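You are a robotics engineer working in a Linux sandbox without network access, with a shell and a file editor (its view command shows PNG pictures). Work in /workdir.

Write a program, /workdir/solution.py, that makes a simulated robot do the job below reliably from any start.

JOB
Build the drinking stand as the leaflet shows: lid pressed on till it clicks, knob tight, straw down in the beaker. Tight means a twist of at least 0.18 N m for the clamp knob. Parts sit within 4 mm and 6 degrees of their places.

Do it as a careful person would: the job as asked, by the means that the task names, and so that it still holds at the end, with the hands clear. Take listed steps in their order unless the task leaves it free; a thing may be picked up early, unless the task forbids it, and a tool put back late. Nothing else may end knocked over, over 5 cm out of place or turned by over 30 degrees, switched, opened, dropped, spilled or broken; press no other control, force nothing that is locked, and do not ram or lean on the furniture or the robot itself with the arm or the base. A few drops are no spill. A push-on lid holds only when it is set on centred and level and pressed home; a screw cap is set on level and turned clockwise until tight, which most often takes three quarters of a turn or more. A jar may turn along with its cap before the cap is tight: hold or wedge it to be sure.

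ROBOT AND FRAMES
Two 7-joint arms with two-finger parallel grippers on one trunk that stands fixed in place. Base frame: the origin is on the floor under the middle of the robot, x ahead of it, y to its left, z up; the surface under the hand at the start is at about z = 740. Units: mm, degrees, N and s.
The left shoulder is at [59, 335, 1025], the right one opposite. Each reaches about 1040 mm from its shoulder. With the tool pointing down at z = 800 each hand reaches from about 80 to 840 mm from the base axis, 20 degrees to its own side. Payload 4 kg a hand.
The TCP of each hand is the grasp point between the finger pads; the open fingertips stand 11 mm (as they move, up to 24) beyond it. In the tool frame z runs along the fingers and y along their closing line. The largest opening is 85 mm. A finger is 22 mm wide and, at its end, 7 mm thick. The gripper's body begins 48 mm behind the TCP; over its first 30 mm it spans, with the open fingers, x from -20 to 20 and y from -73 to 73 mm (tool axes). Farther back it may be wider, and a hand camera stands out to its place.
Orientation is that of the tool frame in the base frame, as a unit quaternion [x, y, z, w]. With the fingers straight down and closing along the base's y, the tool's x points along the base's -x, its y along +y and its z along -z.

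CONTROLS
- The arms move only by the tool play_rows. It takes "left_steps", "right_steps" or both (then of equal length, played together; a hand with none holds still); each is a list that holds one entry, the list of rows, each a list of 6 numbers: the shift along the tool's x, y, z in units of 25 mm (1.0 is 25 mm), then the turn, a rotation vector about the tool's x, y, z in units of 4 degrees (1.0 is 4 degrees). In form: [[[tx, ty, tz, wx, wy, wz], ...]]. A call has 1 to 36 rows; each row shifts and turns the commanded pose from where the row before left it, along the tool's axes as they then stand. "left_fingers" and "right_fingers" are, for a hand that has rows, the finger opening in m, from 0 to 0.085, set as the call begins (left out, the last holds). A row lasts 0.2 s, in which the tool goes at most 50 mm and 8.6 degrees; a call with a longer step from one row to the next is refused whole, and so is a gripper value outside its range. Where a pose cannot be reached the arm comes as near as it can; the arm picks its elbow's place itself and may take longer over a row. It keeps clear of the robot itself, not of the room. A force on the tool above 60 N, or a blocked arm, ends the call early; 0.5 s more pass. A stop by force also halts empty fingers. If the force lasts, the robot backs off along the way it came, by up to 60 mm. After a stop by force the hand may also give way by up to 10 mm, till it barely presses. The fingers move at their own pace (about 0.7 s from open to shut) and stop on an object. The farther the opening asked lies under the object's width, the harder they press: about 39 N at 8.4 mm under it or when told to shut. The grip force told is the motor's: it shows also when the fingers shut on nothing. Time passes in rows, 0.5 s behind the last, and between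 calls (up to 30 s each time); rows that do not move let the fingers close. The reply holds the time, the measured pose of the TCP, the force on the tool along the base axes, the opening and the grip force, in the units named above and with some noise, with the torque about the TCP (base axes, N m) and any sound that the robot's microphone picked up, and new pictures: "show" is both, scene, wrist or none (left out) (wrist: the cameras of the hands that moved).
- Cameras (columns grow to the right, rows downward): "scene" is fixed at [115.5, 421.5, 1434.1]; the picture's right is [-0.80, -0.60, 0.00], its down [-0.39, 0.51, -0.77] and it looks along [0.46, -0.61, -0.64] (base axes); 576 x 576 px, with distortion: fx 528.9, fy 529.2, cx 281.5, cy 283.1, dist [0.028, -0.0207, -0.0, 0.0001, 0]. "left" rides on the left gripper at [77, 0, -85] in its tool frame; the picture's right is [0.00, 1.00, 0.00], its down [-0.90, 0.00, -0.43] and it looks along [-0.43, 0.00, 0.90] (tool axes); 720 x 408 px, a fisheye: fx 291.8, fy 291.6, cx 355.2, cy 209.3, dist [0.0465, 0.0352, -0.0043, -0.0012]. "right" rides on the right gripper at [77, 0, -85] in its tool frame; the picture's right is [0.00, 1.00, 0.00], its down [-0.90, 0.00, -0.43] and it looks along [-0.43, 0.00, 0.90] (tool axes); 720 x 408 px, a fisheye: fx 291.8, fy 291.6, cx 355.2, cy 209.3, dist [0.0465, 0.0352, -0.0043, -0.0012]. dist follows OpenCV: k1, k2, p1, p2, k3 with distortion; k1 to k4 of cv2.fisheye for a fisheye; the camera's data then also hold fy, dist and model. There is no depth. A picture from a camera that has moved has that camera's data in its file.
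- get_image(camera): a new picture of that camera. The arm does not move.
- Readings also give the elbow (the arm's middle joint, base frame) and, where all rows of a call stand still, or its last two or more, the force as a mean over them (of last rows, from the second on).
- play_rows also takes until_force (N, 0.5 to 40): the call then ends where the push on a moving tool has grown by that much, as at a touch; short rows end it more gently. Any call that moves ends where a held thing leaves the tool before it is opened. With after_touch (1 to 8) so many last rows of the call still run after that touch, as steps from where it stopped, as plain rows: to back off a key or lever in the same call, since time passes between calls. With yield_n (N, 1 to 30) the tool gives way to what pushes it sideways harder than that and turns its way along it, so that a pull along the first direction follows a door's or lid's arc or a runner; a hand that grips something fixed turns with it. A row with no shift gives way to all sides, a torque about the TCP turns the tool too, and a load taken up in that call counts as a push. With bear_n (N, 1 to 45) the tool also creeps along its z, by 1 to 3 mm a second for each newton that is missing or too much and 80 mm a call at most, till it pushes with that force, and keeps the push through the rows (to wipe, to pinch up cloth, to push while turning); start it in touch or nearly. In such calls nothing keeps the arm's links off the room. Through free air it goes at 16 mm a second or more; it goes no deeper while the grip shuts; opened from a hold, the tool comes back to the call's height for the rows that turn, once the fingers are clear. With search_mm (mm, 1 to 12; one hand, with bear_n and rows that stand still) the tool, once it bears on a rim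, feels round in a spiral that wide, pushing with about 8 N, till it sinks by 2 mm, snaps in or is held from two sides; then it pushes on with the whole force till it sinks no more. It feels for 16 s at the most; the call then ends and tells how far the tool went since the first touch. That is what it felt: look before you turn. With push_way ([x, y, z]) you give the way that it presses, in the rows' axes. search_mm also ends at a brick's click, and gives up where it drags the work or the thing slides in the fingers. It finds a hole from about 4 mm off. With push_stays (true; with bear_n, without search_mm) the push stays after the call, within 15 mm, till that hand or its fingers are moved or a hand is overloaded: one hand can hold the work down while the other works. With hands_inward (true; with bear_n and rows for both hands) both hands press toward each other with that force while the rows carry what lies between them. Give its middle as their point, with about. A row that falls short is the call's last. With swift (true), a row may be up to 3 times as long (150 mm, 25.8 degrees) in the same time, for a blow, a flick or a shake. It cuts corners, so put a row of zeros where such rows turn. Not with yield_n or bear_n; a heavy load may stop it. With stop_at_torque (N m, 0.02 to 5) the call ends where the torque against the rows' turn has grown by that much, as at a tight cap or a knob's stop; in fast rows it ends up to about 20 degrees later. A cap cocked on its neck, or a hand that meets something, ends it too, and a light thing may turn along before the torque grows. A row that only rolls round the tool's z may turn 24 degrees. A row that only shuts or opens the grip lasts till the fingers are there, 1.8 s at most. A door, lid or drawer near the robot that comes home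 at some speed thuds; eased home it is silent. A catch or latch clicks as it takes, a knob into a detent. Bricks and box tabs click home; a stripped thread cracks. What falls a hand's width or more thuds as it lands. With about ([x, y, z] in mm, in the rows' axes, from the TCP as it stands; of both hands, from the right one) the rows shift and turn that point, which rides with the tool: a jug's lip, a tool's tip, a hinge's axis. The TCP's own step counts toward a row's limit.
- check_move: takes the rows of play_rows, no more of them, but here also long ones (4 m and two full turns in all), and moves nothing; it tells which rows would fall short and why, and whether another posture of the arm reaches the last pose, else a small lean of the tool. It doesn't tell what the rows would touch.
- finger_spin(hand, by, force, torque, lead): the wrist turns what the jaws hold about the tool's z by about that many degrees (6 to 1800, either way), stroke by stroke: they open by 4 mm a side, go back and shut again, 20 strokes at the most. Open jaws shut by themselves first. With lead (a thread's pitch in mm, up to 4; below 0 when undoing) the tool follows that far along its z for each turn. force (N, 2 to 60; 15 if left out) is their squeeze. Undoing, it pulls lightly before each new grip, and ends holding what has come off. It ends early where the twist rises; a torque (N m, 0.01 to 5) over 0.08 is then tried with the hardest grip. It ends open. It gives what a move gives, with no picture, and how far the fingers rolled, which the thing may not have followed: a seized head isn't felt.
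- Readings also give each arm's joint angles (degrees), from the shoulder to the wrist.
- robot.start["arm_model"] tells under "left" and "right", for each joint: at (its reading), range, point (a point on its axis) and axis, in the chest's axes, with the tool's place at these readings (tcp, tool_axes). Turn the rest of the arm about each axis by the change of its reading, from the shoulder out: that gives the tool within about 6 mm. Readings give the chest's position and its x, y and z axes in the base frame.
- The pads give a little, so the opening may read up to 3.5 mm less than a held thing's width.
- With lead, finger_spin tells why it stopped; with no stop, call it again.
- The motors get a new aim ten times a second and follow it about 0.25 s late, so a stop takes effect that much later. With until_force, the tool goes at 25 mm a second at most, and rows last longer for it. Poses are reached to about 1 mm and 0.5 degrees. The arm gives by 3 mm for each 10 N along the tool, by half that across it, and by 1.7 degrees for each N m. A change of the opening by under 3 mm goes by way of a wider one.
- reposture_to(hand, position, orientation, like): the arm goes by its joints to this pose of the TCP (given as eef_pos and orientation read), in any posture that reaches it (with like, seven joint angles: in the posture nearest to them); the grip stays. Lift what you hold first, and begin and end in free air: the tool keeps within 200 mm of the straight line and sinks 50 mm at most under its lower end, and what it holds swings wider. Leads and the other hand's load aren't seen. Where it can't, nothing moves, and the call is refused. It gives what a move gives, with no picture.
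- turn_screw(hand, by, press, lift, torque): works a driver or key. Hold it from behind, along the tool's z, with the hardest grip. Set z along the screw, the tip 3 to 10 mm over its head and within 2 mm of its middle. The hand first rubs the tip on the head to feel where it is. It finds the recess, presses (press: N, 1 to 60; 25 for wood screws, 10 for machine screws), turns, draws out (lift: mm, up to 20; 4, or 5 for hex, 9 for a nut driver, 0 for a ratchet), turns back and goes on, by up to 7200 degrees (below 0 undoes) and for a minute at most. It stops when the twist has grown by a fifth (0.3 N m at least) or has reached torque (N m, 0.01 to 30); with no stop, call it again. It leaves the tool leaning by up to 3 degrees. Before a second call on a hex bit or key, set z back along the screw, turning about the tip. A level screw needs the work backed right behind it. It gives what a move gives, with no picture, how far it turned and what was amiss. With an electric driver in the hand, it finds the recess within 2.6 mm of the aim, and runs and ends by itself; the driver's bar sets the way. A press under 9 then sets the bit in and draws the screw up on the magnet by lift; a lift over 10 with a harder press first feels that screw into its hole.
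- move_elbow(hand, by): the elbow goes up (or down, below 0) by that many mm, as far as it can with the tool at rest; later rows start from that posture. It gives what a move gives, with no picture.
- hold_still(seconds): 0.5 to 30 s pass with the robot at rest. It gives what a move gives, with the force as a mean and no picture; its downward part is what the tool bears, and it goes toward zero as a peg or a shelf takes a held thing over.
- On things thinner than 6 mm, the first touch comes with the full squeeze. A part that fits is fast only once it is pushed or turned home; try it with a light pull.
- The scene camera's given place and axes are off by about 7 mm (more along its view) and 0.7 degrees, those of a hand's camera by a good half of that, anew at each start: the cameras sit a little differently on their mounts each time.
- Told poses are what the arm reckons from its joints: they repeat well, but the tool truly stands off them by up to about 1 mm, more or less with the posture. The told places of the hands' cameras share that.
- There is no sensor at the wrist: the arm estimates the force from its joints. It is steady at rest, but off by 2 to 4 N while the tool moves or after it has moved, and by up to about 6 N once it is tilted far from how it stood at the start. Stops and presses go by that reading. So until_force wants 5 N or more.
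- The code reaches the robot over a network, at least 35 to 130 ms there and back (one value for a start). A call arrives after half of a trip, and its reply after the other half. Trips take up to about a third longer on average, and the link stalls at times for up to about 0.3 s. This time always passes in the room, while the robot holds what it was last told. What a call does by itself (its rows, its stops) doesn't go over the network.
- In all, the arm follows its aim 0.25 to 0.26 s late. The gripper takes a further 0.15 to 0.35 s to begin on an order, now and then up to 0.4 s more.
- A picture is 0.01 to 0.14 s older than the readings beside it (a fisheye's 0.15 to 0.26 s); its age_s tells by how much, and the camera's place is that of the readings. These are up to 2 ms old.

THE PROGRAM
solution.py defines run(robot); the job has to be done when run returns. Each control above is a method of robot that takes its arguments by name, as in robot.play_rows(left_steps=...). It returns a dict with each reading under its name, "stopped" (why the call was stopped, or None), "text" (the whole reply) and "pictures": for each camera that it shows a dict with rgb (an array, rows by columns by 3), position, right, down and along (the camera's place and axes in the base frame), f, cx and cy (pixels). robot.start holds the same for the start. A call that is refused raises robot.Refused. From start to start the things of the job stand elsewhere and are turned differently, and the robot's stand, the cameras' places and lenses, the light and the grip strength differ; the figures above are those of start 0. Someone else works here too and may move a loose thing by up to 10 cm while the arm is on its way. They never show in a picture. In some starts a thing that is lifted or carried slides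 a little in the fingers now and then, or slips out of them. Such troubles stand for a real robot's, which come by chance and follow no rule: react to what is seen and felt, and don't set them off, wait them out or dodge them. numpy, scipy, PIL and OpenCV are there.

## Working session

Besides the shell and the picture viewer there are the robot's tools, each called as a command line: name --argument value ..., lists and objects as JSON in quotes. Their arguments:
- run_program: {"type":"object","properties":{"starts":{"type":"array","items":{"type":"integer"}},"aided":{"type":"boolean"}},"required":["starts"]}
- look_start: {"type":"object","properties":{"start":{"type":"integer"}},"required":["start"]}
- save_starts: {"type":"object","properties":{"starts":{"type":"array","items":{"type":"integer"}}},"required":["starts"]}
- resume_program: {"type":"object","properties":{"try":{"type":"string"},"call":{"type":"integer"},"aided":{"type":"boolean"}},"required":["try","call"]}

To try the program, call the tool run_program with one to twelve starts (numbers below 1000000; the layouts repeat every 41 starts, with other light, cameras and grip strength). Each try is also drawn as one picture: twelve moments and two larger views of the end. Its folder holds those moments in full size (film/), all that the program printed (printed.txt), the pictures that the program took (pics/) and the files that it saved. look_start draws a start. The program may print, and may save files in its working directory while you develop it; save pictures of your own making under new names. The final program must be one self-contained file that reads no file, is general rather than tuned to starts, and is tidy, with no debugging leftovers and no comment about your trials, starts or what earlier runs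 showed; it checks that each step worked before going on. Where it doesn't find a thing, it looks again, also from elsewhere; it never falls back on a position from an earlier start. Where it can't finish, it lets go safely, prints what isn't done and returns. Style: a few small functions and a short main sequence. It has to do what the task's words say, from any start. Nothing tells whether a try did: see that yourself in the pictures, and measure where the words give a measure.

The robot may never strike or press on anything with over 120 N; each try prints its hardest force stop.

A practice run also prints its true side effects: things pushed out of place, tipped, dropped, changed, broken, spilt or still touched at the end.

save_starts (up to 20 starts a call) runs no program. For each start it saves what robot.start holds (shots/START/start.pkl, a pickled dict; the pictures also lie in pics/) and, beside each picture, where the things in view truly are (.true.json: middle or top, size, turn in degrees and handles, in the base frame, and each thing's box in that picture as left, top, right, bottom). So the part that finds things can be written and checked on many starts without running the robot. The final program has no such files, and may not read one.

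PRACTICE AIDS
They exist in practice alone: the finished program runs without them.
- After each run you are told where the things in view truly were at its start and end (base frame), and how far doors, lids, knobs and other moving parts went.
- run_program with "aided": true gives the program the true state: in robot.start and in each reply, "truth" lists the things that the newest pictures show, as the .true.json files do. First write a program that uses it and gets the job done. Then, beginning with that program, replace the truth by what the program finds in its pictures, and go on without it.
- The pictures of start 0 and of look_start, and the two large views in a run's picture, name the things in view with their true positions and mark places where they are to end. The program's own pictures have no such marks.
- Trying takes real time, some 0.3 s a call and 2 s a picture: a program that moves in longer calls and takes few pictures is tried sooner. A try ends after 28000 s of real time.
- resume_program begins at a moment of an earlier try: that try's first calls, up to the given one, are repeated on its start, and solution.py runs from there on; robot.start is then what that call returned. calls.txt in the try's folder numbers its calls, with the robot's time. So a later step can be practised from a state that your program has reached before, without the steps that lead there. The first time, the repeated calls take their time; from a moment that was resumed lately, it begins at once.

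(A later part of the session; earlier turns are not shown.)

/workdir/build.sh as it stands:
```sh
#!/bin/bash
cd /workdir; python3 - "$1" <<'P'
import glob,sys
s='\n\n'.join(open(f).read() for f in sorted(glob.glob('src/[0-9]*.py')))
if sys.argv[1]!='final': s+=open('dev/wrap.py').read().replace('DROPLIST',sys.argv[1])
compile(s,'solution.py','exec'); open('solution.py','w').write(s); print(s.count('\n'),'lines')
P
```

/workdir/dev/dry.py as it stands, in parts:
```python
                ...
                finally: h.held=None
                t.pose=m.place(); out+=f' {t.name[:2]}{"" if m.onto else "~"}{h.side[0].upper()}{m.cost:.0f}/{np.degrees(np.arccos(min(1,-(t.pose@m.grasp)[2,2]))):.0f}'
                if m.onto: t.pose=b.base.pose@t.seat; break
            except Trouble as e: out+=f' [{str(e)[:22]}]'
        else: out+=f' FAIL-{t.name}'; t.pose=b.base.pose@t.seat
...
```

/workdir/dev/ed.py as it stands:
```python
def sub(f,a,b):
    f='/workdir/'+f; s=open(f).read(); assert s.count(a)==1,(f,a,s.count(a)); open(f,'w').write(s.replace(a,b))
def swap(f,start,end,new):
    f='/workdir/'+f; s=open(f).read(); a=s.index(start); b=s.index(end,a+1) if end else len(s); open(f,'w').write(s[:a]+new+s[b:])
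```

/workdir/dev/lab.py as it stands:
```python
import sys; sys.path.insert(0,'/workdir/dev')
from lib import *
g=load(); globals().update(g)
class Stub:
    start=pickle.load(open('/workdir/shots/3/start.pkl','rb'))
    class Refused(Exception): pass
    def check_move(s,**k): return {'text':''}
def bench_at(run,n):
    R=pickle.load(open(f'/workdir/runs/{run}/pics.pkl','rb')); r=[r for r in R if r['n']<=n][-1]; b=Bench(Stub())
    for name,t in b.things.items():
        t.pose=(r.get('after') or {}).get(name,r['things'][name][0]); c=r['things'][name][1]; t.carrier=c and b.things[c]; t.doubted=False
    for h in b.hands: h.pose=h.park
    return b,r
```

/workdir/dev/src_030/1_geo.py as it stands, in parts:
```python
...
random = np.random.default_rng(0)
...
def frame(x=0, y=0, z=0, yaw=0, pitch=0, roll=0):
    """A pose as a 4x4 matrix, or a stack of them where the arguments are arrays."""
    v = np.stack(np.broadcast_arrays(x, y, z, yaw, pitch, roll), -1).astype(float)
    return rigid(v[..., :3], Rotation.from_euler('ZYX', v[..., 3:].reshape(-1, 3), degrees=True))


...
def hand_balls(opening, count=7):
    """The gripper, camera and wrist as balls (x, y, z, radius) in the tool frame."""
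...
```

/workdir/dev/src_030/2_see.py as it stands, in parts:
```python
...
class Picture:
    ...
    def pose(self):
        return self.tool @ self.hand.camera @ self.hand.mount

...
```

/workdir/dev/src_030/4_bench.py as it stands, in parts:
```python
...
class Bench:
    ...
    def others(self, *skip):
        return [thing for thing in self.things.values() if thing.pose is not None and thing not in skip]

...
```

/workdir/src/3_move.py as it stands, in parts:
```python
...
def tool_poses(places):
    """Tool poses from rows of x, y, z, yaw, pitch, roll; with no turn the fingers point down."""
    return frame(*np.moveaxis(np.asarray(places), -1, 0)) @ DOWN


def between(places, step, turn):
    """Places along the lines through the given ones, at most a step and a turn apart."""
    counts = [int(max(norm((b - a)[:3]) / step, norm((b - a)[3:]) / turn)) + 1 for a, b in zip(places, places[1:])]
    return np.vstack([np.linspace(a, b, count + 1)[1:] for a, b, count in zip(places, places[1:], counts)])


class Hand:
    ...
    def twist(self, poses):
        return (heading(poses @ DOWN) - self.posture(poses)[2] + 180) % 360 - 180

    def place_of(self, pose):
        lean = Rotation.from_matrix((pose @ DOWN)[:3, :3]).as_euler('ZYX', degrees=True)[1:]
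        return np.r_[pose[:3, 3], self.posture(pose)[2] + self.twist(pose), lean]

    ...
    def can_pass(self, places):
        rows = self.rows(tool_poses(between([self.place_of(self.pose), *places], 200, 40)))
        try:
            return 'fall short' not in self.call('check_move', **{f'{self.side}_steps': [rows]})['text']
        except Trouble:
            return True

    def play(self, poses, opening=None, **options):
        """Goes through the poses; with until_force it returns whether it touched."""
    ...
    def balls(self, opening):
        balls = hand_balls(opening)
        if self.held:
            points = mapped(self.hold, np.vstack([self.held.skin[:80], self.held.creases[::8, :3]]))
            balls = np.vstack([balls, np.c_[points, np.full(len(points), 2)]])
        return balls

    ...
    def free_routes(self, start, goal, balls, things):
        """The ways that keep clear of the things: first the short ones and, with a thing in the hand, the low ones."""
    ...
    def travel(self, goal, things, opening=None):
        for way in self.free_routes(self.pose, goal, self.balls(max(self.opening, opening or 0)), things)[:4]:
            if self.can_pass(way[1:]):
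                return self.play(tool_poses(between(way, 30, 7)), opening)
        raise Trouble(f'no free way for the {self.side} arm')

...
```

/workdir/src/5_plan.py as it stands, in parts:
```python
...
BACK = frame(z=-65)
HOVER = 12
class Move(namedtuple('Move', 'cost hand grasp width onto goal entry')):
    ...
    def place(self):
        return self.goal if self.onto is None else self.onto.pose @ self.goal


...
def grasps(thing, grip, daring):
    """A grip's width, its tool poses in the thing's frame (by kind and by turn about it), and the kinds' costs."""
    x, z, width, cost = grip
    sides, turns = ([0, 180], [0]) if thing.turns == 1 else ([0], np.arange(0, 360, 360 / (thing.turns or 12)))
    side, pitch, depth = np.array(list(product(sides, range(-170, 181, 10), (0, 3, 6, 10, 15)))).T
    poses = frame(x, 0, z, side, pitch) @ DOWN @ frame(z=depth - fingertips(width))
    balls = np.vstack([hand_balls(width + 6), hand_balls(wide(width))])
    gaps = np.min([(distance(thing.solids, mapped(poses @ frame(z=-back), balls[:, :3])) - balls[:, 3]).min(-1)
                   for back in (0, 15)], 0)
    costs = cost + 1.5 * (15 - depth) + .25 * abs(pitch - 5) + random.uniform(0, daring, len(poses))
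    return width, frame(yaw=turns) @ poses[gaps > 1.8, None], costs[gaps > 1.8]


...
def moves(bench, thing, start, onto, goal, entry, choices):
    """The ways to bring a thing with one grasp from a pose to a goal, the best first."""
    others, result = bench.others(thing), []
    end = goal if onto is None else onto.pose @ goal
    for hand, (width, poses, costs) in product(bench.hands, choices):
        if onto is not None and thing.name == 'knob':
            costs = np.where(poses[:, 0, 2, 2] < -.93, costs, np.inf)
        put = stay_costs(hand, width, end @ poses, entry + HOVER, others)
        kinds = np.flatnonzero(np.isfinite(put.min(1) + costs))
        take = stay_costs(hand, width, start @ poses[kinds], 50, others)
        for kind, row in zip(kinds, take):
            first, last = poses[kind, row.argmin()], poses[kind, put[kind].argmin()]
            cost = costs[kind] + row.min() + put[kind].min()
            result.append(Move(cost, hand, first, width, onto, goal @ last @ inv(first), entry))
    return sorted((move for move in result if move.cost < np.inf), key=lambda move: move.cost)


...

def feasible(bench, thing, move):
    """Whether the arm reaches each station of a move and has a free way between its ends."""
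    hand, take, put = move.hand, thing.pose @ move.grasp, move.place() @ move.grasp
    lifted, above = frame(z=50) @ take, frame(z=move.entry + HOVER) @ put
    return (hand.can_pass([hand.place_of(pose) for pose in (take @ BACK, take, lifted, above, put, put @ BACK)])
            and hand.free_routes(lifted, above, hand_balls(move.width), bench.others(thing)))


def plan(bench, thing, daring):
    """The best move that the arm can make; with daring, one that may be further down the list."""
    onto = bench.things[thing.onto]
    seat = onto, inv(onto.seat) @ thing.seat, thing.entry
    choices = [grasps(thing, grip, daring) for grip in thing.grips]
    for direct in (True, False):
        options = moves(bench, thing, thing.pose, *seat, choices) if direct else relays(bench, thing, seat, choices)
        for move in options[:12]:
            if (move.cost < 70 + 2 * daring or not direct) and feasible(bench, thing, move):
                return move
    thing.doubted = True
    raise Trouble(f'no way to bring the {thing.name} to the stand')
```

```bash
cd /workdir; python3 - <<'E'
import sys; sys.path.insert(0,'dev')
from ed import *
swap('src/5_plan.py','def feasible(','def plan(','''def feasible(bench, thing, move):
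    """Whether a move has a free way between its ends, and the arm can follow it all."""
    hand, take, put = move.hand, thing.pose @ move.grasp, move.place() @ move.grasp
    routes = hand.free_routes(frame(z=50) @ take, frame(z=move.entry + HOVER) @ put,
                              hand_balls(move.width), bench.others(thing))
    before, after = [[hand.place_of(pose) for pose in poses] for poses in ((take @ BACK, take), (put, put @ BACK))]
    return any(hand.can_pass([*before, *route, *after]) for route in routes[:2])


''')
E
sed -n '/^def feasible/,$p' src/5_plan.py; python3 dev/show.py 036_start61 68,75,78,96 .8; grep -h 'PLAN post' runs/03[26]_*/log.txt runs/02[67]*/log.txt | cut -c1-150
```

```text
def feasible(bench, thing, move):
    """Whether a move has a free way between its ends, and the arm can follow it all."""
    hand, take, put = move.hand, thing.pose @ move.grasp, move.place() @ move.grasp
    routes = hand.free_routes(frame(z=50) @ take, frame(z=move.entry + HOVER) @ put,
                              hand_balls(move.width), bench.others(thing))
    before, after = [[hand.place_of(pose) for pose in poses] for poses in ((take @ BACK, take), (put, put @ BACK))]
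    return any(hand.can_pass([*before, *route, *after]) for route in routes[:2])


def plan(bench, thing, daring):
    """The best move that the arm can make; with daring, one that may be further down the list."""
    onto = bench.things[thing.onto]
    seat = onto, inv(onto.seat) @ thing.seat, thing.entry
    choices = [grasps(thing, grip, daring) for grip in thing.grips]
    for direct in (True, False):
        options = moves(bench, thing, thing.pose, *seat, choices) if direct else relays(bench, thing, seat, choices)
        for move in options[:12]:
            if (move.cost < 70 + 2 * daring or not direct) and feasible(bench, thing, move):
                return move
    thing.doubted = True
    raise Trouble(f'no way to bring the {thing.name} to the stand')
[62] PLAN post right cost 11 onto base take [ 745.5 -211.2  878.4 -186.6   40.     0. ] put [659.4  53.9 886.4 -89.8  40.   -0. ]
[60] PLAN post right cost 10 onto base take [ 762.2 -253.5  878.4 -162.9   40.     0. ] put [660.7  53.3 886.4 -90.   40.   -0. ]
[104] PLAN post right cost 12 onto base take [ 764.  -251.3  891.4 -163.5   30.     0. ] put [660.7  54.7 899.4 -90.   30.   -0. ]
[62] PLAN post right cost 13 onto base take [ 740.1 -269.5  878.4 -203.7   40.     0. ] put [608.9   3.1 886.4 -90.   40.   -0. ]
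[60] PLAN post right cost 11 onto base take [ 715.9 -379.3  878.4 -185.1   40.     0. ] put [659.6 -95.6 886.4 -89.8  40.   -0. ]
[60] PLAN post right cost 11 onto base take [ 746.  -211.4  878.4 -186.8   40.     0. ] put [659.8  54.3 886.4 -89.8  40.   -0. ]
[60] PLAN post right cost 10 onto base take [ 762.7 -251.9  878.4 -163.1   40.     0. ] put [660.2  54.6 886.4 -90.   40.   -0. ]
[60] PLAN post right cost 12 onto base take [ 740.8 -268.9  878.4 -204.    40.     0. ] put [609.8   3.9 886.4 -89.8  40.   -0. ]
[62] PLAN post right cost 5 onto base take [ 575.9 -237.4  892.7  -87.7    0.     0. ] put [510.7   9.9 900.7 -90.1  -0.    0. ]
[60] PLAN post right cost 5 onto base take [ 518.1 -259.8  892.7  -56.3    0.     0. ] put [509.9 -40.7 900.7 -89.9  -0.   -0. ]
[60] PLAN post right cost 11 onto base take [ 724.4 -224.9  878.4 -185.9   40.     0. ] put [609.6 -45.3 886.4 -89.7  40.   -0. ]
[58] PLAN post right cost 5 onto base take [ 664.5 -392.1  892.5 -234.9   10.     0. ] put [560.4 -91.4 900.5 -90.   10.   -0. ]
[60] PLAN post left cost 4 onto base take [ 477.5 -217.4  892.5   93.3   10.     0. ] put [559.3  62.6 900.5  90.2  10.   -0. ]
[58] PLAN post right cost 11 onto base take [ 706.3 -451.5  892.7 -106.6    0.     0. ] put [ 609.1 -140.4  900.7 -179.7   -0.     0. ]
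[58] PLAN post right cost 4 onto base take [ 617.7 -368.4  892.7 -114.5    0.     0. ] put [460.6 -90.  900.7 -90.2   0.    0. ]
[60] PLAN post right cost 5 onto base take [ 537.9 -417.7  892.7  -67.8    0.     0. ] put [560.7 -89.8 900.7 -90.   -0.    0. ]
[60] PLAN post right cost 5 onto base take [ 502.9 -293.6  892.7  -65.2    0.     0. ] put [559.7 -89.8 900.7 -89.8  -0.   -0. ]
[60] PLAN post right cost 5 onto base take [ 509.7 -207.4  892.7  -75.1    0.     0. ] put [510.1  10.2 900.7 -90.   -0.    0. ]
[58] PLAN post right cost 5 onto base take [ 664.1 -392.4  892.5 -235.    10.    -0. ] put [559.8 -91.9 900.5 -90.1  10.   -0. ]
[58] PLAN post right cost 5 onto base take [ 582.8 -365.7  892.5 -239.9   10.     0. ] put [509.9 -93.1 900.5 -90.2  10.    0. ]
[60] PLAN post right cost 5 onto base take [ 518.9 -320.2  892.7  -67.8    0.     0. ] put [511.4 -90.9 900.7 -90.3  -0.   -0. ]
[60] PLAN post right cost 5 onto base take [ 683.8 -368.3  892.7 -112.     0.     0. ] put [ 609.7 -139.9  900.7 -179.9   -0.    -0. ]
[120] PLAN post right cost 49 onto base take [ 604.4 -299.1  773.3 -278.6  -38.     2.2] put [ 610.  -159.   863.8  -89.9   60.    -0. ]
[60] PLAN post right cost 4 onto base take [ 644.8 -196.6  892.7 -115.5    0.     0. ] put [559.5   9.6 900.7 -89.9  -0.   -0. ]
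[62] PLAN post right cost 5 onto base take [ 614.9 -279.8  892.7  -61.3    0.     0. ] put [560.2 -39.9 900.7 -89.9  -0.   -0. ]
[62] PLAN post right cost 5 onto base take [ 698.5 -344.7  892.7  -85.6    0.     0. ] put [ 661.8 -141.1  900.7 -180.1   -0.     0. ]
[58] PLAN post right cost 8 onto base take [ 708.3 -263.9  892.7 -113.2    0.     0. ] put [559.    9.4 900.7 -89.9  -0.   -0. ]
[87] PLAN post right cost 5 onto base take [ 679.2 -375.4  892.7  -90.5    0.     0. ] put [ 659.  -139.2  900.7 -179.4   -0.    -0. ]
[60] PLAN post right cost 5 onto base take [ 575.3 -237.2  892.7  -87.7    0.     0. ] put [510.7  10.1 900.7 -90.4  -0.    0. ]Traceback (most recent call last):
  File "/workdir/dev/show.py", line 5, in <module>
    run=sys.argv[1]; ns=[int(x) for x in sys.argv[2].split(',')]; sc=int(sys.argv[3]) if len(sys.argv)>3 else 1
                                                                     ~~~^^^^^^^^^^^^^
ValueError: invalid literal for int() with base 10: '.8'
```

View /tmp/m.png

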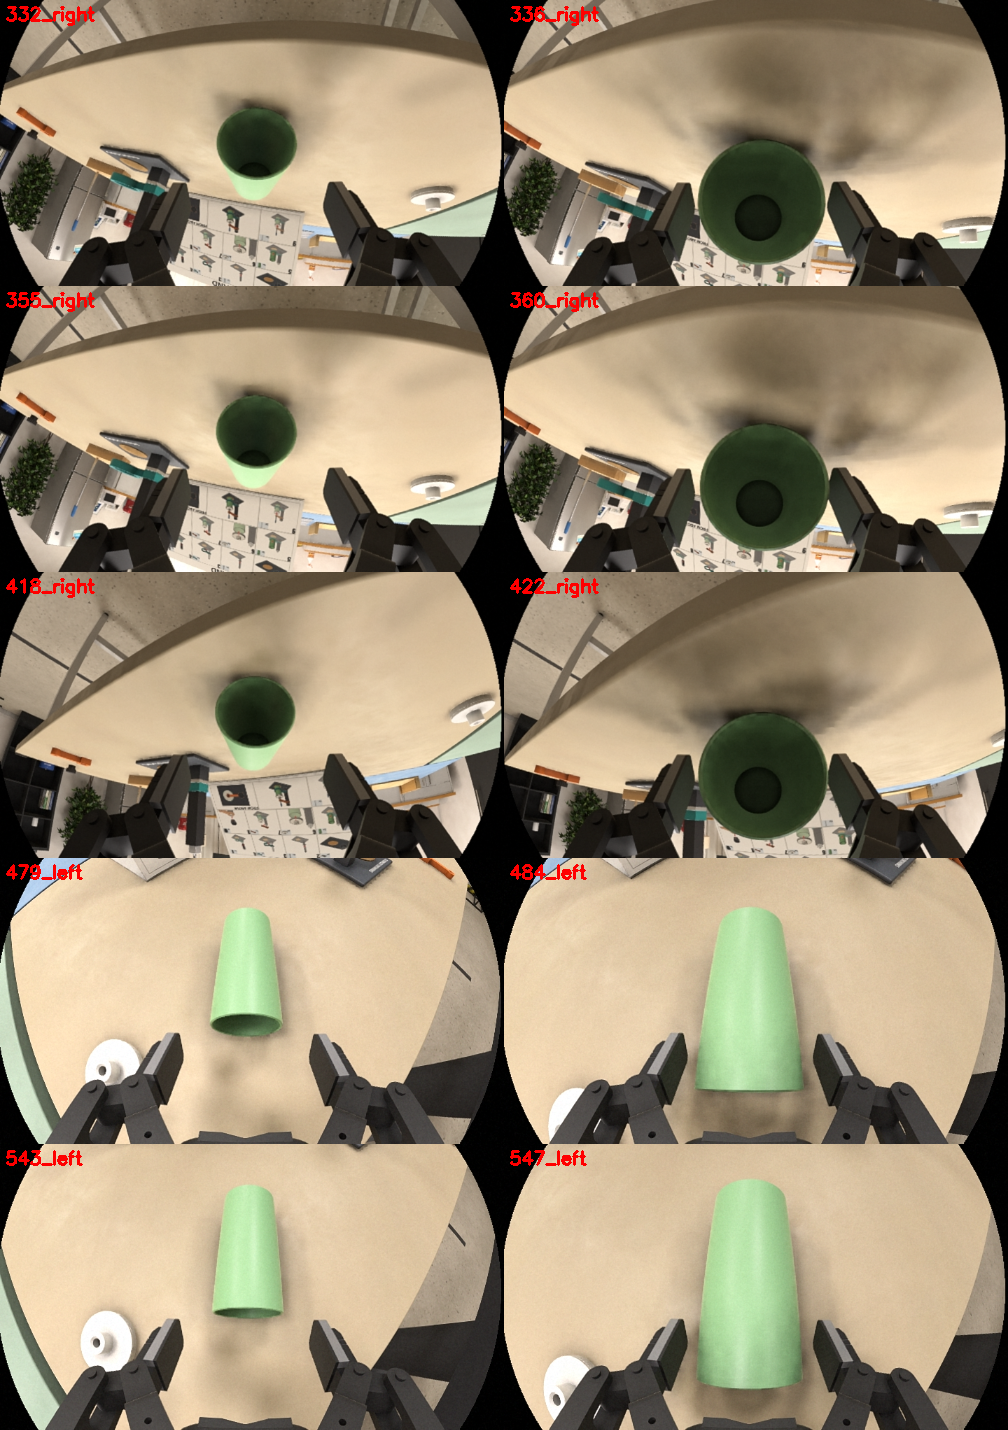

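```bash
cd /workdir; python3 dev/show.py 036_start61 75,96
```

```text
(no output)
```

View /tmp/m.png

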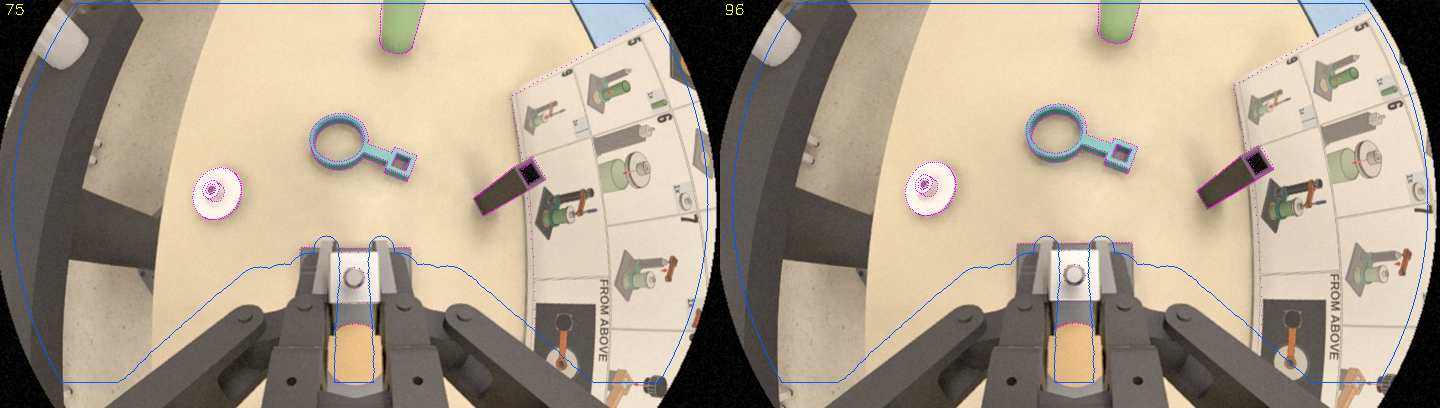

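```bash
cd /workdir; python3 - <<'E'
import sys; sys.path.insert(0,'dev')
from ed import *
sub('src/5_plan.py',"""    costs = cost + 1.5 * (15 - depth) + .25 * abs(pitch - 5) + random.uniform(0, daring, len(poses))
""","""    seen_end_on = np.maximum(20 - abs(pitch - 42), 0)
    costs = cost + 1.5 * (15 - depth) + .25 * abs(pitch - 5) + seen_end_on + random.uniform(0, daring, len(poses))
""")
sub('dev/dry.py',"/{np.degrees(np.arccos(min(1,-(t.pose@m.grasp)[2,2]))):.0f}","/{h.place_of(t.pose@m.grasp)[4]:.0f}")
E
(python3 dev/dry.py 20 21 22 26 4 0 13 16 7 9 > /tmp/d1.txt 2>&1 &) ; python3 dev/dry.py 12 23 8 21:660,-90 26:660,-90 14 19 3 5 17 18 > /tmp/d2.txt 2>&1; cat /tmp/d1.txt /tmp/d2.txt
```

```text
20 base [ 660. -140.] missing []: poR14/10 riR32/-30 spR20/30 [no free way for the ri] beR26/50 liR21/0 guR21/0 knR2/10 stR4/20 24s
21 base [660.  10.] missing []: poR17/-40 ri~L48/0 riR33/-30 spL7/10 beL13/20 liL23/10 guR41/-10 knL1/10 stR10/20 28s
22 base [660.  10.] missing []: poR26/50 ri~L49/0 riR34/-30 spL7/10 beL9/10 liL23/10 guL23/20 knL2/10 stR10/20 24s
26 base [610. -40.] missing []: poR18/-40 ri~L49/0 riR34/-30 spL7/10 beL9/10 liL23/10 guR18/0 knR2/10 stR4/20 27s
4 base [ 610. -190.] missing []: poR5/0 riR32/-30 spR11/20 [no free way for the ri] beR21/-40 liR21/0 guR16/0 knR2/0 stR1/10 20s
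0 base [ 560. -140.] missing []: poR5/0 riR30/-30 spR8/10 beL9/10 liR23/10 guR25/0 knR1/0 stR2/10 22s
13 base [610. -90.] missing []: poR18/-40 ri~L49/0 riR34/-30 spR7/10 beR9/10 liR23/10 guR17/0 knR2/10 stR2/10 30s
16 base [ 610. -190.] missing []: poR11/0 riR32/-30 spR9/20 beR11/20 liR31/20 guR16/0 knR2/0 stR2/10 23s
7 base [ 660. -190.] missing []: poR5/0 riR69/-20 spR7/10 beR10/10 liL40/30 guR17/0 knR1/10 stR4/20 24s
9 base [ 660. -190.] missing []: poR5/0 riR51/-20 spR26/10 beR9/10 liR23/10 guR16/0 knR2/10 stR4/20 21s
12 base [610.  10.] missing []: poR15/10 ri~L49/0 riR33/-30 spL7/10 beL9/10 liR21/0 guL18/0 knR2/10 stR4/20 27s
23 base [610.  10.] missing []: poR6/10 riR32/-30 spL7/10 beR9/10 liL23/10 guR27/0 knL2/10 stR4/20 26s
8 base [560. -40.] missing []: poR9/0 riR43/-20 spL7/0 beL9/10 liL22/0 guR15/0 knR1/0 stR2/10 23s
21:660,-90 base [660. -90.] missing []: poR17/-40 riR32/-30 spL9/20 beR15/-40 liL28/20 guR25/-10 knR1/10 stR4/20 17s
26:660,-90 base [660. -90.] missing []: poR18/-40 ri~L49/0 riR35/-30 spL9/20 beL18/20 liL28/20 guR22/10 knR2/10 stR4/20 26s
14 base [ 560. -140.] missing []: poR5/10 riR32/-30 spR7/0 beL9/10 liL23/10 guR17/0 knR3/10 stR2/10 23s
19 base [ 560. -140.] missing []: poR6/10 riR47/-20 spR7/10 beL9/10 liL23/10 guR17/0 knL2/10 stR2/10 21s
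3 base [ 510. -140.] missing []: poR5/0 riR41/-30 spR6/0 beR9/0 liR23/10 guR18/0 knR1/0 stR1/10 26s
5 base [560. -40.] missing []: poR5/0 ri~R48/0 riR31/-30 spR7/10 beL9/10 liL22/0 guR17/0 knR1/10 stR2/10 28s
17 base [ 460. -140.] missing []: poR4/0 riR31/-30 spL6/0 beR9/0 liR21/0 guR23/-10 knR2/10 stR2/10 23s
18 base [510.  10.] missing []: poR5/0 riR47/-20 spL7/0 beL9/10 liL21/0 guR17/0 knL1/0 stR2/10 23s
```

```bash
cd /workdir; sed -e 's/except Trouble as e: out+=/except Trouble as e: import traceback; print(t.name, m.cost, h.place_of(take).round(), h.place_of(m.place()@m.grasp).round(), h.pose[:3,3], h.reach(h.pose), h.reach(take@BACK), traceback.extract_tb(e.__traceback__)[0].line[:60]); out+=/' dev/dry.py > /tmp/dry2.py; (python3 /tmp/dry2.py 20 20 20 > /tmp/d1.txt &); python3 /tmp/dry2.py 4 4 4 4; cat /tmp/d1.txt
```

```text
4 base [ 610. -190.] missing []: poR5/0 riR32/-30 spR11/20 beR18/-40 liR21/0 guR16/0 knR2/0 stR1/10 19s
beaker 17.998033886227866 [749. 142. 835.  -6. -50.   0.] [ 608. -221.  847. -300.  -50.   -0.] [749.35 142.38 885.08] 46.35608762587424 75.10160162016825 try: b.travel(h,above[0] if h.reach(above[0])>10 else above[
4 base [ 610. -190.] missing []: poR5/0 riR32/-30 spR11/20 [no free way for the ri] beR20/-40 liR21/0 guR16/0 knR2/0 stR1/10 20s
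beaker 18.20449329619097 [750. 141. 836.  24. -40.   0.] [ 608. -221.  848. -300.  -40.    0.] [750.19 140.75 885.67] 34.941199509925525 49.94130079247242 try: b.travel(h,above[0] if h.reach(above[0])>10 else above[
4 base [ 610. -190.] missing []: poR5/0 riR32/-30 spR11/20 [no free way for the ri] beL22/20 liR21/0 guR16/0 knR2/0 stR1/10 23s
beaker 17.998033886227866 [749. 142. 835.  -6. -50.   0.] [ 608. -221.  847. -300.  -50.   -0.] [749.35 142.38 885.08] 46.35608762587424 75.10160162016825 try: b.travel(h,above[0] if h.reach(above[0])>10 else above[
4 base [ 610. -190.] missing []: poR5/0 riR32/-30 spR11/20 [no free way for the ri] beL25/20 liR21/0 guR16/0 knR2/0 stR1/10 21s
beaker 17.83827048476195 [718. 245. 835.  25. -50.   0.] [ 660. -172.  847. -270.  -50.    0.] [717.68 245.45 885.08] 54.548987388176755 75.59237150103593 try: b.travel(h,above[0] if h.reach(above[0])>10 else above[
20 base [ 660. -140.] missing []: poR14/10 riR32/-30 spR20/30 [no free way for the ri] beR26/50 liR21/0 guR21/0 knR2/10 stR4/20 25s
beaker 19.028857213216668 [718. 246. 836.  25. -40.   0.] [ 660. -171.  848. -270.  -40.    0.] [718.21 245.7  885.67] 29.41344494877103 58.672647627084245 try: b.travel(h,above[0] if h.reach(above[0])>10 else above[
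beaker 21.703491745262625 [718. 246. 836.  25. -40.   0.] [ 660. -171.  848. -270.  -40.    0.] [718.21 245.7  885.67] 29.41344494877103 58.672647627084245 try: b.travel(h,above[0] if h.reach(above[0])>10 else above[
20 base [ 660. -140.] missing []: poR14/10 riR32/-30 spR20/30 [no free way for the ri] [no free way for the ri] beR24/50 liR21/0 guR21/0 knR2/10 stR4/20 26s
20 base [ 660. -140.] missing []: poR14/10 riR32/-30 spR20/30 beR24/50 liR21/0 guR21/0 knR2/10 stR4/20 23s
```

```bash
cd /workdir; python3 - <<'E'
import sys; sys.path.insert(0,'dev')
from ed import *
sub('src/5_plan.py',"""            cost = costs[kind] + row.min() + put[kind].min()
""","""            swing = abs(hand.twist(start @ first) - hand.twist(end @ last))
            cost = costs[kind] + row.min() + put[kind].min() + max(swing - 140, 0) / 8
""")
sub('src/3_move.py',"""        for way in self.free_routes(self.pose, goal, self.balls(max(self.opening, opening or 0)), things)[:4]:
            if self.can_pass(way[1:]):
                return self.play(tool_poses(between(way, 30, 7)), opening)
""","""        for _ in range(3):
            for way in self.free_routes(self.pose, goal, self.balls(max(self.opening, opening or 0)), things)[:4]:
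                if self.can_pass(way[1:]):
                    return self.play(tool_poses(between(way, 30, 7)), opening)
""")
E
(python3 /tmp/dry2.py 20 21 22 26 4 0 13 16 7 9 1 2 6 10 11 > /tmp/d1.txt 2>&1 &) ; python3 /tmp/dry2.py 12 23 8 21:660,-90 26:660,-90 14 19 3 5 17 18 24 25 27 28 29 > /tmp/d2.txt 2>&1; cat /tmp/d1.txt /tmp/d2.txt
```

```text
20 base [ 660. -140.] missing []: poR14/10 riR41/-30 spR20/30 beR24/50 liR21/0 guR23/0 knR2/10 stR4/20 22s
21 base [660.  10.] missing []: poR17/-40 ri~L48/0 riR33/-30 spL7/10 beL13/20 liL23/10 guR41/-10 knL1/10 stR10/20 25s
22 base [660.  10.] missing []: poR26/50 ri~L51/0 riR36/-30 spL7/10 beL9/10 liL23/10 guL23/20 knL2/10 stR10/20 24s
26 base [610. -40.] missing []: poR18/-40 ri~L49/0 riR33/-30 spL7/10 beL9/10 liL23/10 guR18/0 knR2/10 stR4/20 30s
4 base [ 610. -190.] missing []: poR5/0 riR47/-30 spR11/20 beL22/20 liR21/0 guR16/0 knR2/0 stR1/10 19s
0 base [ 560. -140.] missing []: poR5/0 riR30/-30 spR8/10 beL9/10 liR23/10 guR27/0 knR1/0 stR2/10 22s
13 base [610. -90.] missing []: poR18/-40 ri~L49/0 riR35/-30 spR7/10 beR9/10 liR23/10 guR17/0 knR2/10 stR2/10 30s
16 base [ 610. -190.] missing []: poR11/0 riR32/-30 spR9/20 beR11/20 liR31/20 guR16/0 knR2/0 stR2/10 22s
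7 base [ 660. -190.] missing []: poR5/0 riR70/-20 spR7/10 beR10/10 liL40/30 guR19/0 knR1/10 stR4/20 22s
9 base [ 660. -190.] missing []: poR5/0 riR51/-20 spR26/10 beR9/10 liR23/10 guR16/0 knR2/10 stR4/20 21s
1 base [510. -40.] missing []: poR5/0 riR66/-20 spR6/0 beL9/0 liL21/0 guL17/0 knL1/0 stR1/10 22s
2 base [ 510. -140.] missing []: poR5/10 riR32/-30 spL7/10 beL9/10 liR21/0 guR20/0 knR1/10 stR2/10 25s
6 base [560. -90.] missing []: poR5/0 ri~L50/0 riR32/-30 spR6/0 beL9/10 liL23/10 guR17/0 knR2/0 stR2/10 25s
10 base [510. -40.] missing []: poR5/0 riR59/-20 spR7/10 beR9/0 liL21/0 guL18/0 knR2/0 stR1/10 23s
11 base [510. -90.] missing []: poR5/0 ri~L49/0 riR36/-30 spL7/0 beR9/0 liL21/0 guR22/0 knR1/0 stR1/10 28s
12 base [610.  10.] missing []: poR17/-40 ri~L50/0 riR33/-30 spL7/10 beL9/10 liR21/0 guL18/0 knR2/10 stR4/20 28s
23 base [610.  10.] missing []: poR8/-10 riR32/-30 spL7/10 beR9/10 liL23/10 guR30/0 knL2/10 stR4/20 24s
8 base [560. -40.] missing []: poR9/0 riR43/-20 spL7/0 beL9/10 liL22/0 guR15/0 knR1/0 stR2/10 24s
21:660,-90 base [660. -90.] missing []: poR17/-40 riR42/-30 spL9/20 beL22/-50 liL28/20 guR25/-10 knR1/10 stR4/20 20s
26:660,-90 base [660. -90.] missing []: poR18/-40 ri~L57/0 riR43/-30 spL9/20 beL18/20 liL28/20 guR22/10 knR2/10 stR4/20 26s
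14 base [ 560. -140.] missing []: poR5/10 riR42/-30 spR7/0 beL9/10 liL23/10 guR17/0 knR3/10 stR2/10 24s
19 base [ 560. -140.] missing []: poR6/10 riR47/-20 spR7/10 beL9/10 liL23/10 guR17/0 knL2/10 stR2/10 23s
3 base [ 510. -140.] missing []: poR5/0 riR58/-30 spR6/0 beR9/0 liR23/10 guR18/0 knR1/0 stR1/10 25s
5 base [560. -40.] missing []: poR5/0 ri~R48/0 riR32/-30 spR7/10 beL9/10 liL22/0 guR17/0 knR1/10 stR2/10 27s
17 base [ 460. -140.] missing []: poR4/0 riR31/-30 spL6/0 beR9/0 liR21/0 guR23/-10 knR2/10 stR2/10 23s
18 base [510.  10.] missing []: poR5/0 riL49/-20 spL7/0 beL9/10 liL21/0 guR17/0 knL1/0 stR2/10 21s
24 base [460. -90.] missing []: poR4/0 riR31/-30 spR6/0 beL9/0 liL26/10 guR27/-20 knR3/10 stR1/10 24s
25 base [510. -40.] missing []: poR5/0 riL52/-20 spL7/0 beR9/10 liR21/0 guR21/0 knL1/10 stR1/10 22s
27 base [ 510. -140.] missing []: poR5/0 ri~L50/0 riR33/-30 spL7/10 beL9/10 liR21/0 guR19/0 knR1/10 stR2/10 28s
28 base [510. -90.] missing []: poR5/0 riR32/-30 spL7/0 beL9/0 liL21/0 guR15/0 knR1/0 stR2/10 19s
29 base [510. -40.] missing []: poR5/0 riR31/-30 spL7/0 beL9/10 liL21/0 guR18/0 knR3/10 stR2/10 20s
```

```bash
cd /workdir; awk 'length>120' src/*.py; ./build.sh
```

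```text
1328 lines
```

run_program --starts '[61,62,63,54,48,45]' --aided true

```text
start 61: the program ran to its end; ended at 956 s after 434 calls; force stops 0; side effects: none; picture: runs/037_start61/film.png
truly, at the start (base frame, mm): square post middle [722.0, -380.0, 831.0], turned -95.0 degrees; beaker ring middle [666.0, 60.0, 748.0], turned 157.0 degrees; spacer tube middle [816.0, -3.0, 790.0], turned -64.0 degrees; slim beaker middle [721.0, 247.0, 796.0], turned -95.0 degrees; straw guide middle [521.0, -528.0, 748.0], turned 81.0 degrees; steel straw middle [715.0, -448.0, 857.0], turned -95.0 degrees; beaker lid middle [494.0, 7.0, 752.0], turned 6.0 degrees; clamp knob middle [623.0, -428.0, 752.0], turned 113.0 degrees; stand base middle [660.0, -140.0, 759.0], turned -90.0 degrees; parts block middle [719.0, -410.0, 755.0], turned -95.0 degrees
truly, at the end (base frame, mm): square post middle [660.0, -90.0, 839.0], turned 0.0 degrees; beaker ring middle [660.0, -139.0, 792.0], turned -90.0 degrees; spacer tube middle [660.0, -90.0, 850.0], turned -90.0 degrees; slim beaker middle [659.0, -168.0, 808.0], turned -134.0 degrees; straw guide middle [660.0, -127.0, 908.0], turned -91.0 degrees; steel straw middle [659.0, -169.0, 869.0], turned -90.0 degrees; beaker lid middle [659.0, -168.0, 870.0], turned -30.0 degrees; clamp knob middle [660.0, -90.0, 928.0], turned 91.0 degrees
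[157] Trouble: the ring has slid too far in the fingers.
[266] Trouble: the lid is not where it was.
po0.2 ri-0.2 ri-0.3 sp0.2 be-0.5 li0.8 gu0.2 kn0.3 st0.6 | cpu 58

start 62: the program ran to its end; ended at 754 s after 348 calls; force stops 0; side effects: none; picture: runs/037_start62/film.png
truly, at the start (base frame, mm): square post middle [752.0, -213.0, 831.0], turned -96.0 degrees; beaker ring middle [601.0, 289.0, 748.0], turned 169.0 degrees; spacer tube middle [639.0, 188.0, 790.0], turned -58.0 degrees; slim beaker middle [798.0, 152.0, 796.0], turned 180.0 degrees; straw guide middle [605.0, -268.0, 748.0], turned 15.0 degrees; steel straw middle [744.0, -280.0, 857.0], turned -96.0 degrees; beaker lid middle [756.0, 409.0, 752.0], turned -39.0 degrees; clamp knob middle [522.0, -30.0, 752.0], turned 116.0 degrees; stand base middle [660.0, 10.0, 759.0], turned -90.0 degrees; parts block middle [749.0, -243.0, 755.0], turned -96.0 degrees
truly, at the end (base frame, mm): square post middle [660.0, 60.0, 839.0], turned -90.0 degrees; beaker ring middle [661.0, 11.0, 792.0], turned -89.0 degrees; spacer tube middle [660.0, 60.0, 850.0], turned 1.0 degrees; slim beaker middle [660.0, -19.0, 808.0], turned -117.0 degrees; straw guide middle [660.0, 23.0, 908.0], turned -90.0 degrees; steel straw middle [660.0, -19.0, 869.0], turned -91.0 degrees; beaker lid middle [660.0, -19.0, 870.0], turned -98.0 degrees; clamp knob middle [660.0, 60.0, 928.0], turned 127.0 degrees
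[124] Trouble: the ring is not where it was.
po0.0 ri-0.2 ri-0.1 sp0.6 be-0.9 li1.4 gu0.0 kn-0.3 st-0.0 | cpu 50

start 63: the program ran to its end; ended at 735 s after 339 calls; force stops 0; side effects: none; picture: runs/037_start63/film.png
truly, at the start (base frame, mm): square post middle [768.0, -251.0, 831.0], turned -73.0 degrees; beaker ring middle [524.0, 237.0, 748.0], turned 136.0 degrees; spacer tube middle [673.0, 241.0, 790.0], turned -86.0 degrees; slim beaker middle [730.0, 319.0, 796.0], turned 113.0 degrees; straw guide middle [572.0, -243.0, 748.0], turned -71.0 degrees; steel straw middle [787.0, -317.0, 857.0], turned -73.0 degrees; beaker lid middle [649.0, 427.0, 752.0], turned -89.0 degrees; clamp knob middle [544.0, -146.0, 752.0], turned -66.0 degrees; stand base middle [660.0, 10.0, 759.0], turned -90.0 degrees
truly, at the end (base frame, mm): square post middle [660.0, 60.0, 839.0], turned 1.0 degrees; beaker ring middle [662.0, 11.0, 792.0], turned -88.0 degrees; spacer tube middle [660.0, 60.0, 850.0], turned -88.0 degrees; slim beaker middle [661.0, -19.0, 808.0], turned 82.0 degrees; straw guide middle [661.0, 23.0, 908.0], turned -89.0 degrees; steel straw middle [661.0, -18.0, 868.0], turned -59.0 degrees; beaker lid middle [661.0, -19.0, 870.0], turned -140.0 degrees; clamp knob middle [660.0, 60.0, 928.0], turned -82.0 degrees
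po-0.3 ri0.2 ri0.3 sp-0.1 be-0.1 li1.6 gu13.6 gu-0.2 kn-0.2 st-0.1 | cpu 47

start 54: the program ran to its end; ended at 721 s after 337 calls; force stops 0; side effects: none; picture: runs/037_start54/film.png
truly, at the start (base frame, mm): square post middle [731.0, -228.0, 831.0], turned -95.0 degrees; beaker ring middle [578.0, 315.0, 748.0], turned -35.0 degrees; spacer tube middle [596.0, 57.0, 790.0], turned -52.0 degrees; slim beaker middle [429.0, 145.0, 796.0], turned 117.0 degrees; straw guide middle [460.0, -522.0, 748.0], turned -9.0 degrees; steel straw middle [724.0, -295.0, 857.0], turned -95.0 degrees; beaker lid middle [593.0, 161.0, 752.0], turned -159.0 degrees; clamp knob middle [557.0, -539.0, 752.0], turned -131.0 degrees; stand base middle [610.0, -90.0, 759.0], turned -90.0 degrees; parts block middle [728.0, -257.0, 755.0], turned -95.0 degrees; leaflet middle [912.0, -16.0, 873.0], turned -96.0 degrees
truly, at the end (base frame, mm): square post middle [610.0, -40.0, 839.0], turned -88.0 degrees; beaker ring middle [613.0, -89.0, 792.0], turned -87.0 degrees; spacer tube middle [610.0, -40.0, 850.0], turned 2.0 degrees; slim beaker middle [613.0, -118.0, 808.0], turned 104.0 degrees; straw guide middle [611.0, -77.0, 908.0], turned -88.0 degrees; steel straw middle [612.0, -118.0, 868.0], turned -92.0 degrees; beaker lid middle [613.0, -118.0, 870.0], turned -173.0 degrees; clamp knob middle [610.0, -40.0, 928.0], turned -113.0 degrees
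po0.3 ri-1.5 ri-0.0 sp-0.1 be-1.3 li2.6 gu-0.3 kn-1.4 st-0.3 | cpu 55

start 48: the program ran to its end; ended at 687 s after 312 calls; force stops 0; side effects: none; picture: runs/037_start48/film.png
truly, at the start (base frame, mm): square post middle [698.0, -343.0, 831.0], turned -85.0 degrees; beaker ring middle [530.0, 62.0, 748.0], turned 89.0 degrees; spacer tube middle [630.0, 52.0, 790.0], turned -106.0 degrees; slim beaker middle [499.0, 207.0, 796.0], turned -39.0 degrees; straw guide middle [554.0, -406.0, 748.0], turned 54.0 degrees; steel straw middle [703.0, -411.0, 857.0], turned -85.0 degrees; beaker lid middle [741.0, 160.0, 752.0], turned 27.0 degrees; clamp knob middle [601.0, -492.0, 752.0], turned 95.0 degrees; stand base middle [660.0, -190.0, 759.0], turned -90.0 degrees; parts block middle [700.0, -373.0, 755.0], turned -85.0 degrees
truly, at the end (base frame, mm): square post middle [660.0, -140.0, 839.0], turned -179.0 degrees; beaker ring middle [662.0, -189.0, 792.0], turned -87.0 degrees; spacer tube middle [660.0, -140.0, 850.0], turned -179.0 degrees; slim beaker middle [661.0, -218.0, 808.0], turned -62.0 degrees; straw guide middle [661.0, -177.0, 908.0], turned -89.0 degrees; steel straw middle [661.0, -219.0, 868.0], turned -90.0 degrees; beaker lid middle [661.0, -218.0, 870.0], turned -53.0 degrees; clamp knob middle [660.0, -140.0, 928.0], turned 69.0 degrees; tomato pizza slice middle [570.0, 670.0, 763.0], turned -87.0 degrees
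po0.1 ri0.3 sp0.4 be-0.4 li3.9 gu-0.6 kn-0.0 st-0.1 | cpu 46

start 45: the program ran to its end; ended at 684 s after 312 calls; force stops 0; side effects: none; picture: runs/037_start45/film.png
truly, at the start (base frame, mm): square post middle [684.0, -369.0, 831.0], turned -113.0 degrees; beaker ring middle [613.0, 107.0, 748.0], turned -153.0 degrees; spacer tube middle [592.0, -73.0, 790.0], turned -91.0 degrees; slim beaker middle [753.0, 142.0, 796.0], turned 144.0 degrees; straw guide middle [468.0, -318.0, 748.0], turned -180.0 degrees; steel straw middle [656.0, -431.0, 857.0], turned -113.0 degrees; beaker lid middle [488.0, -25.0, 752.0], turned -151.0 degrees; clamp knob middle [406.0, -554.0, 752.0], turned 174.0 degrees; parts block middle [672.0, -396.0, 755.0], turned -113.0 degrees; stand base middle [610.0, -190.0, 759.0], turned -90.0 degrees
truly, at the end (base frame, mm): square post middle [610.0, -140.0, 839.0], turned -179.0 degrees; beaker ring middle [612.0, -189.0, 792.0], turned -88.0 degrees; spacer tube middle [610.0, -140.0, 850.0], turned 1.0 degrees; slim beaker middle [611.0, -218.0, 808.0], turned 110.0 degrees; straw guide middle [611.0, -177.0, 908.0], turned -89.0 degrees; steel straw middle [610.0, -219.0, 869.0], turned -121.0 degrees; beaker lid middle [611.0, -218.0, 870.0], turned 178.0 degrees; clamp knob middle [610.0, -140.0, 928.0], turned 166.0 degrees; tomato pizza slice middle [520.0, 670.0, 763.0], turned -87.0 degrees
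po0.0 ri0.2 sp-0.1 be-0.3 li1.0 gu-3.5 kn-0.3 st1.5 | cpu 44
```

```bash
cd /workdir; ls runs | tail -8; ls /tmp/bash_jobs.*/ | tail -2; pgrep -af dry; git status 2>/dev/null | head -2; wc -l src/*.py
```

```text
036_start63
036_start67
037_start45
037_start48
037_start54
037_start61
037_start62
037_start63
267eb3319c61
  257 src/1_geo.py
  249 src/2_see.py
  213 src/3_move.py
  206 src/4_bench.py
  105 src/5_plan.py
  197 src/6_act.py
 1227 total
```

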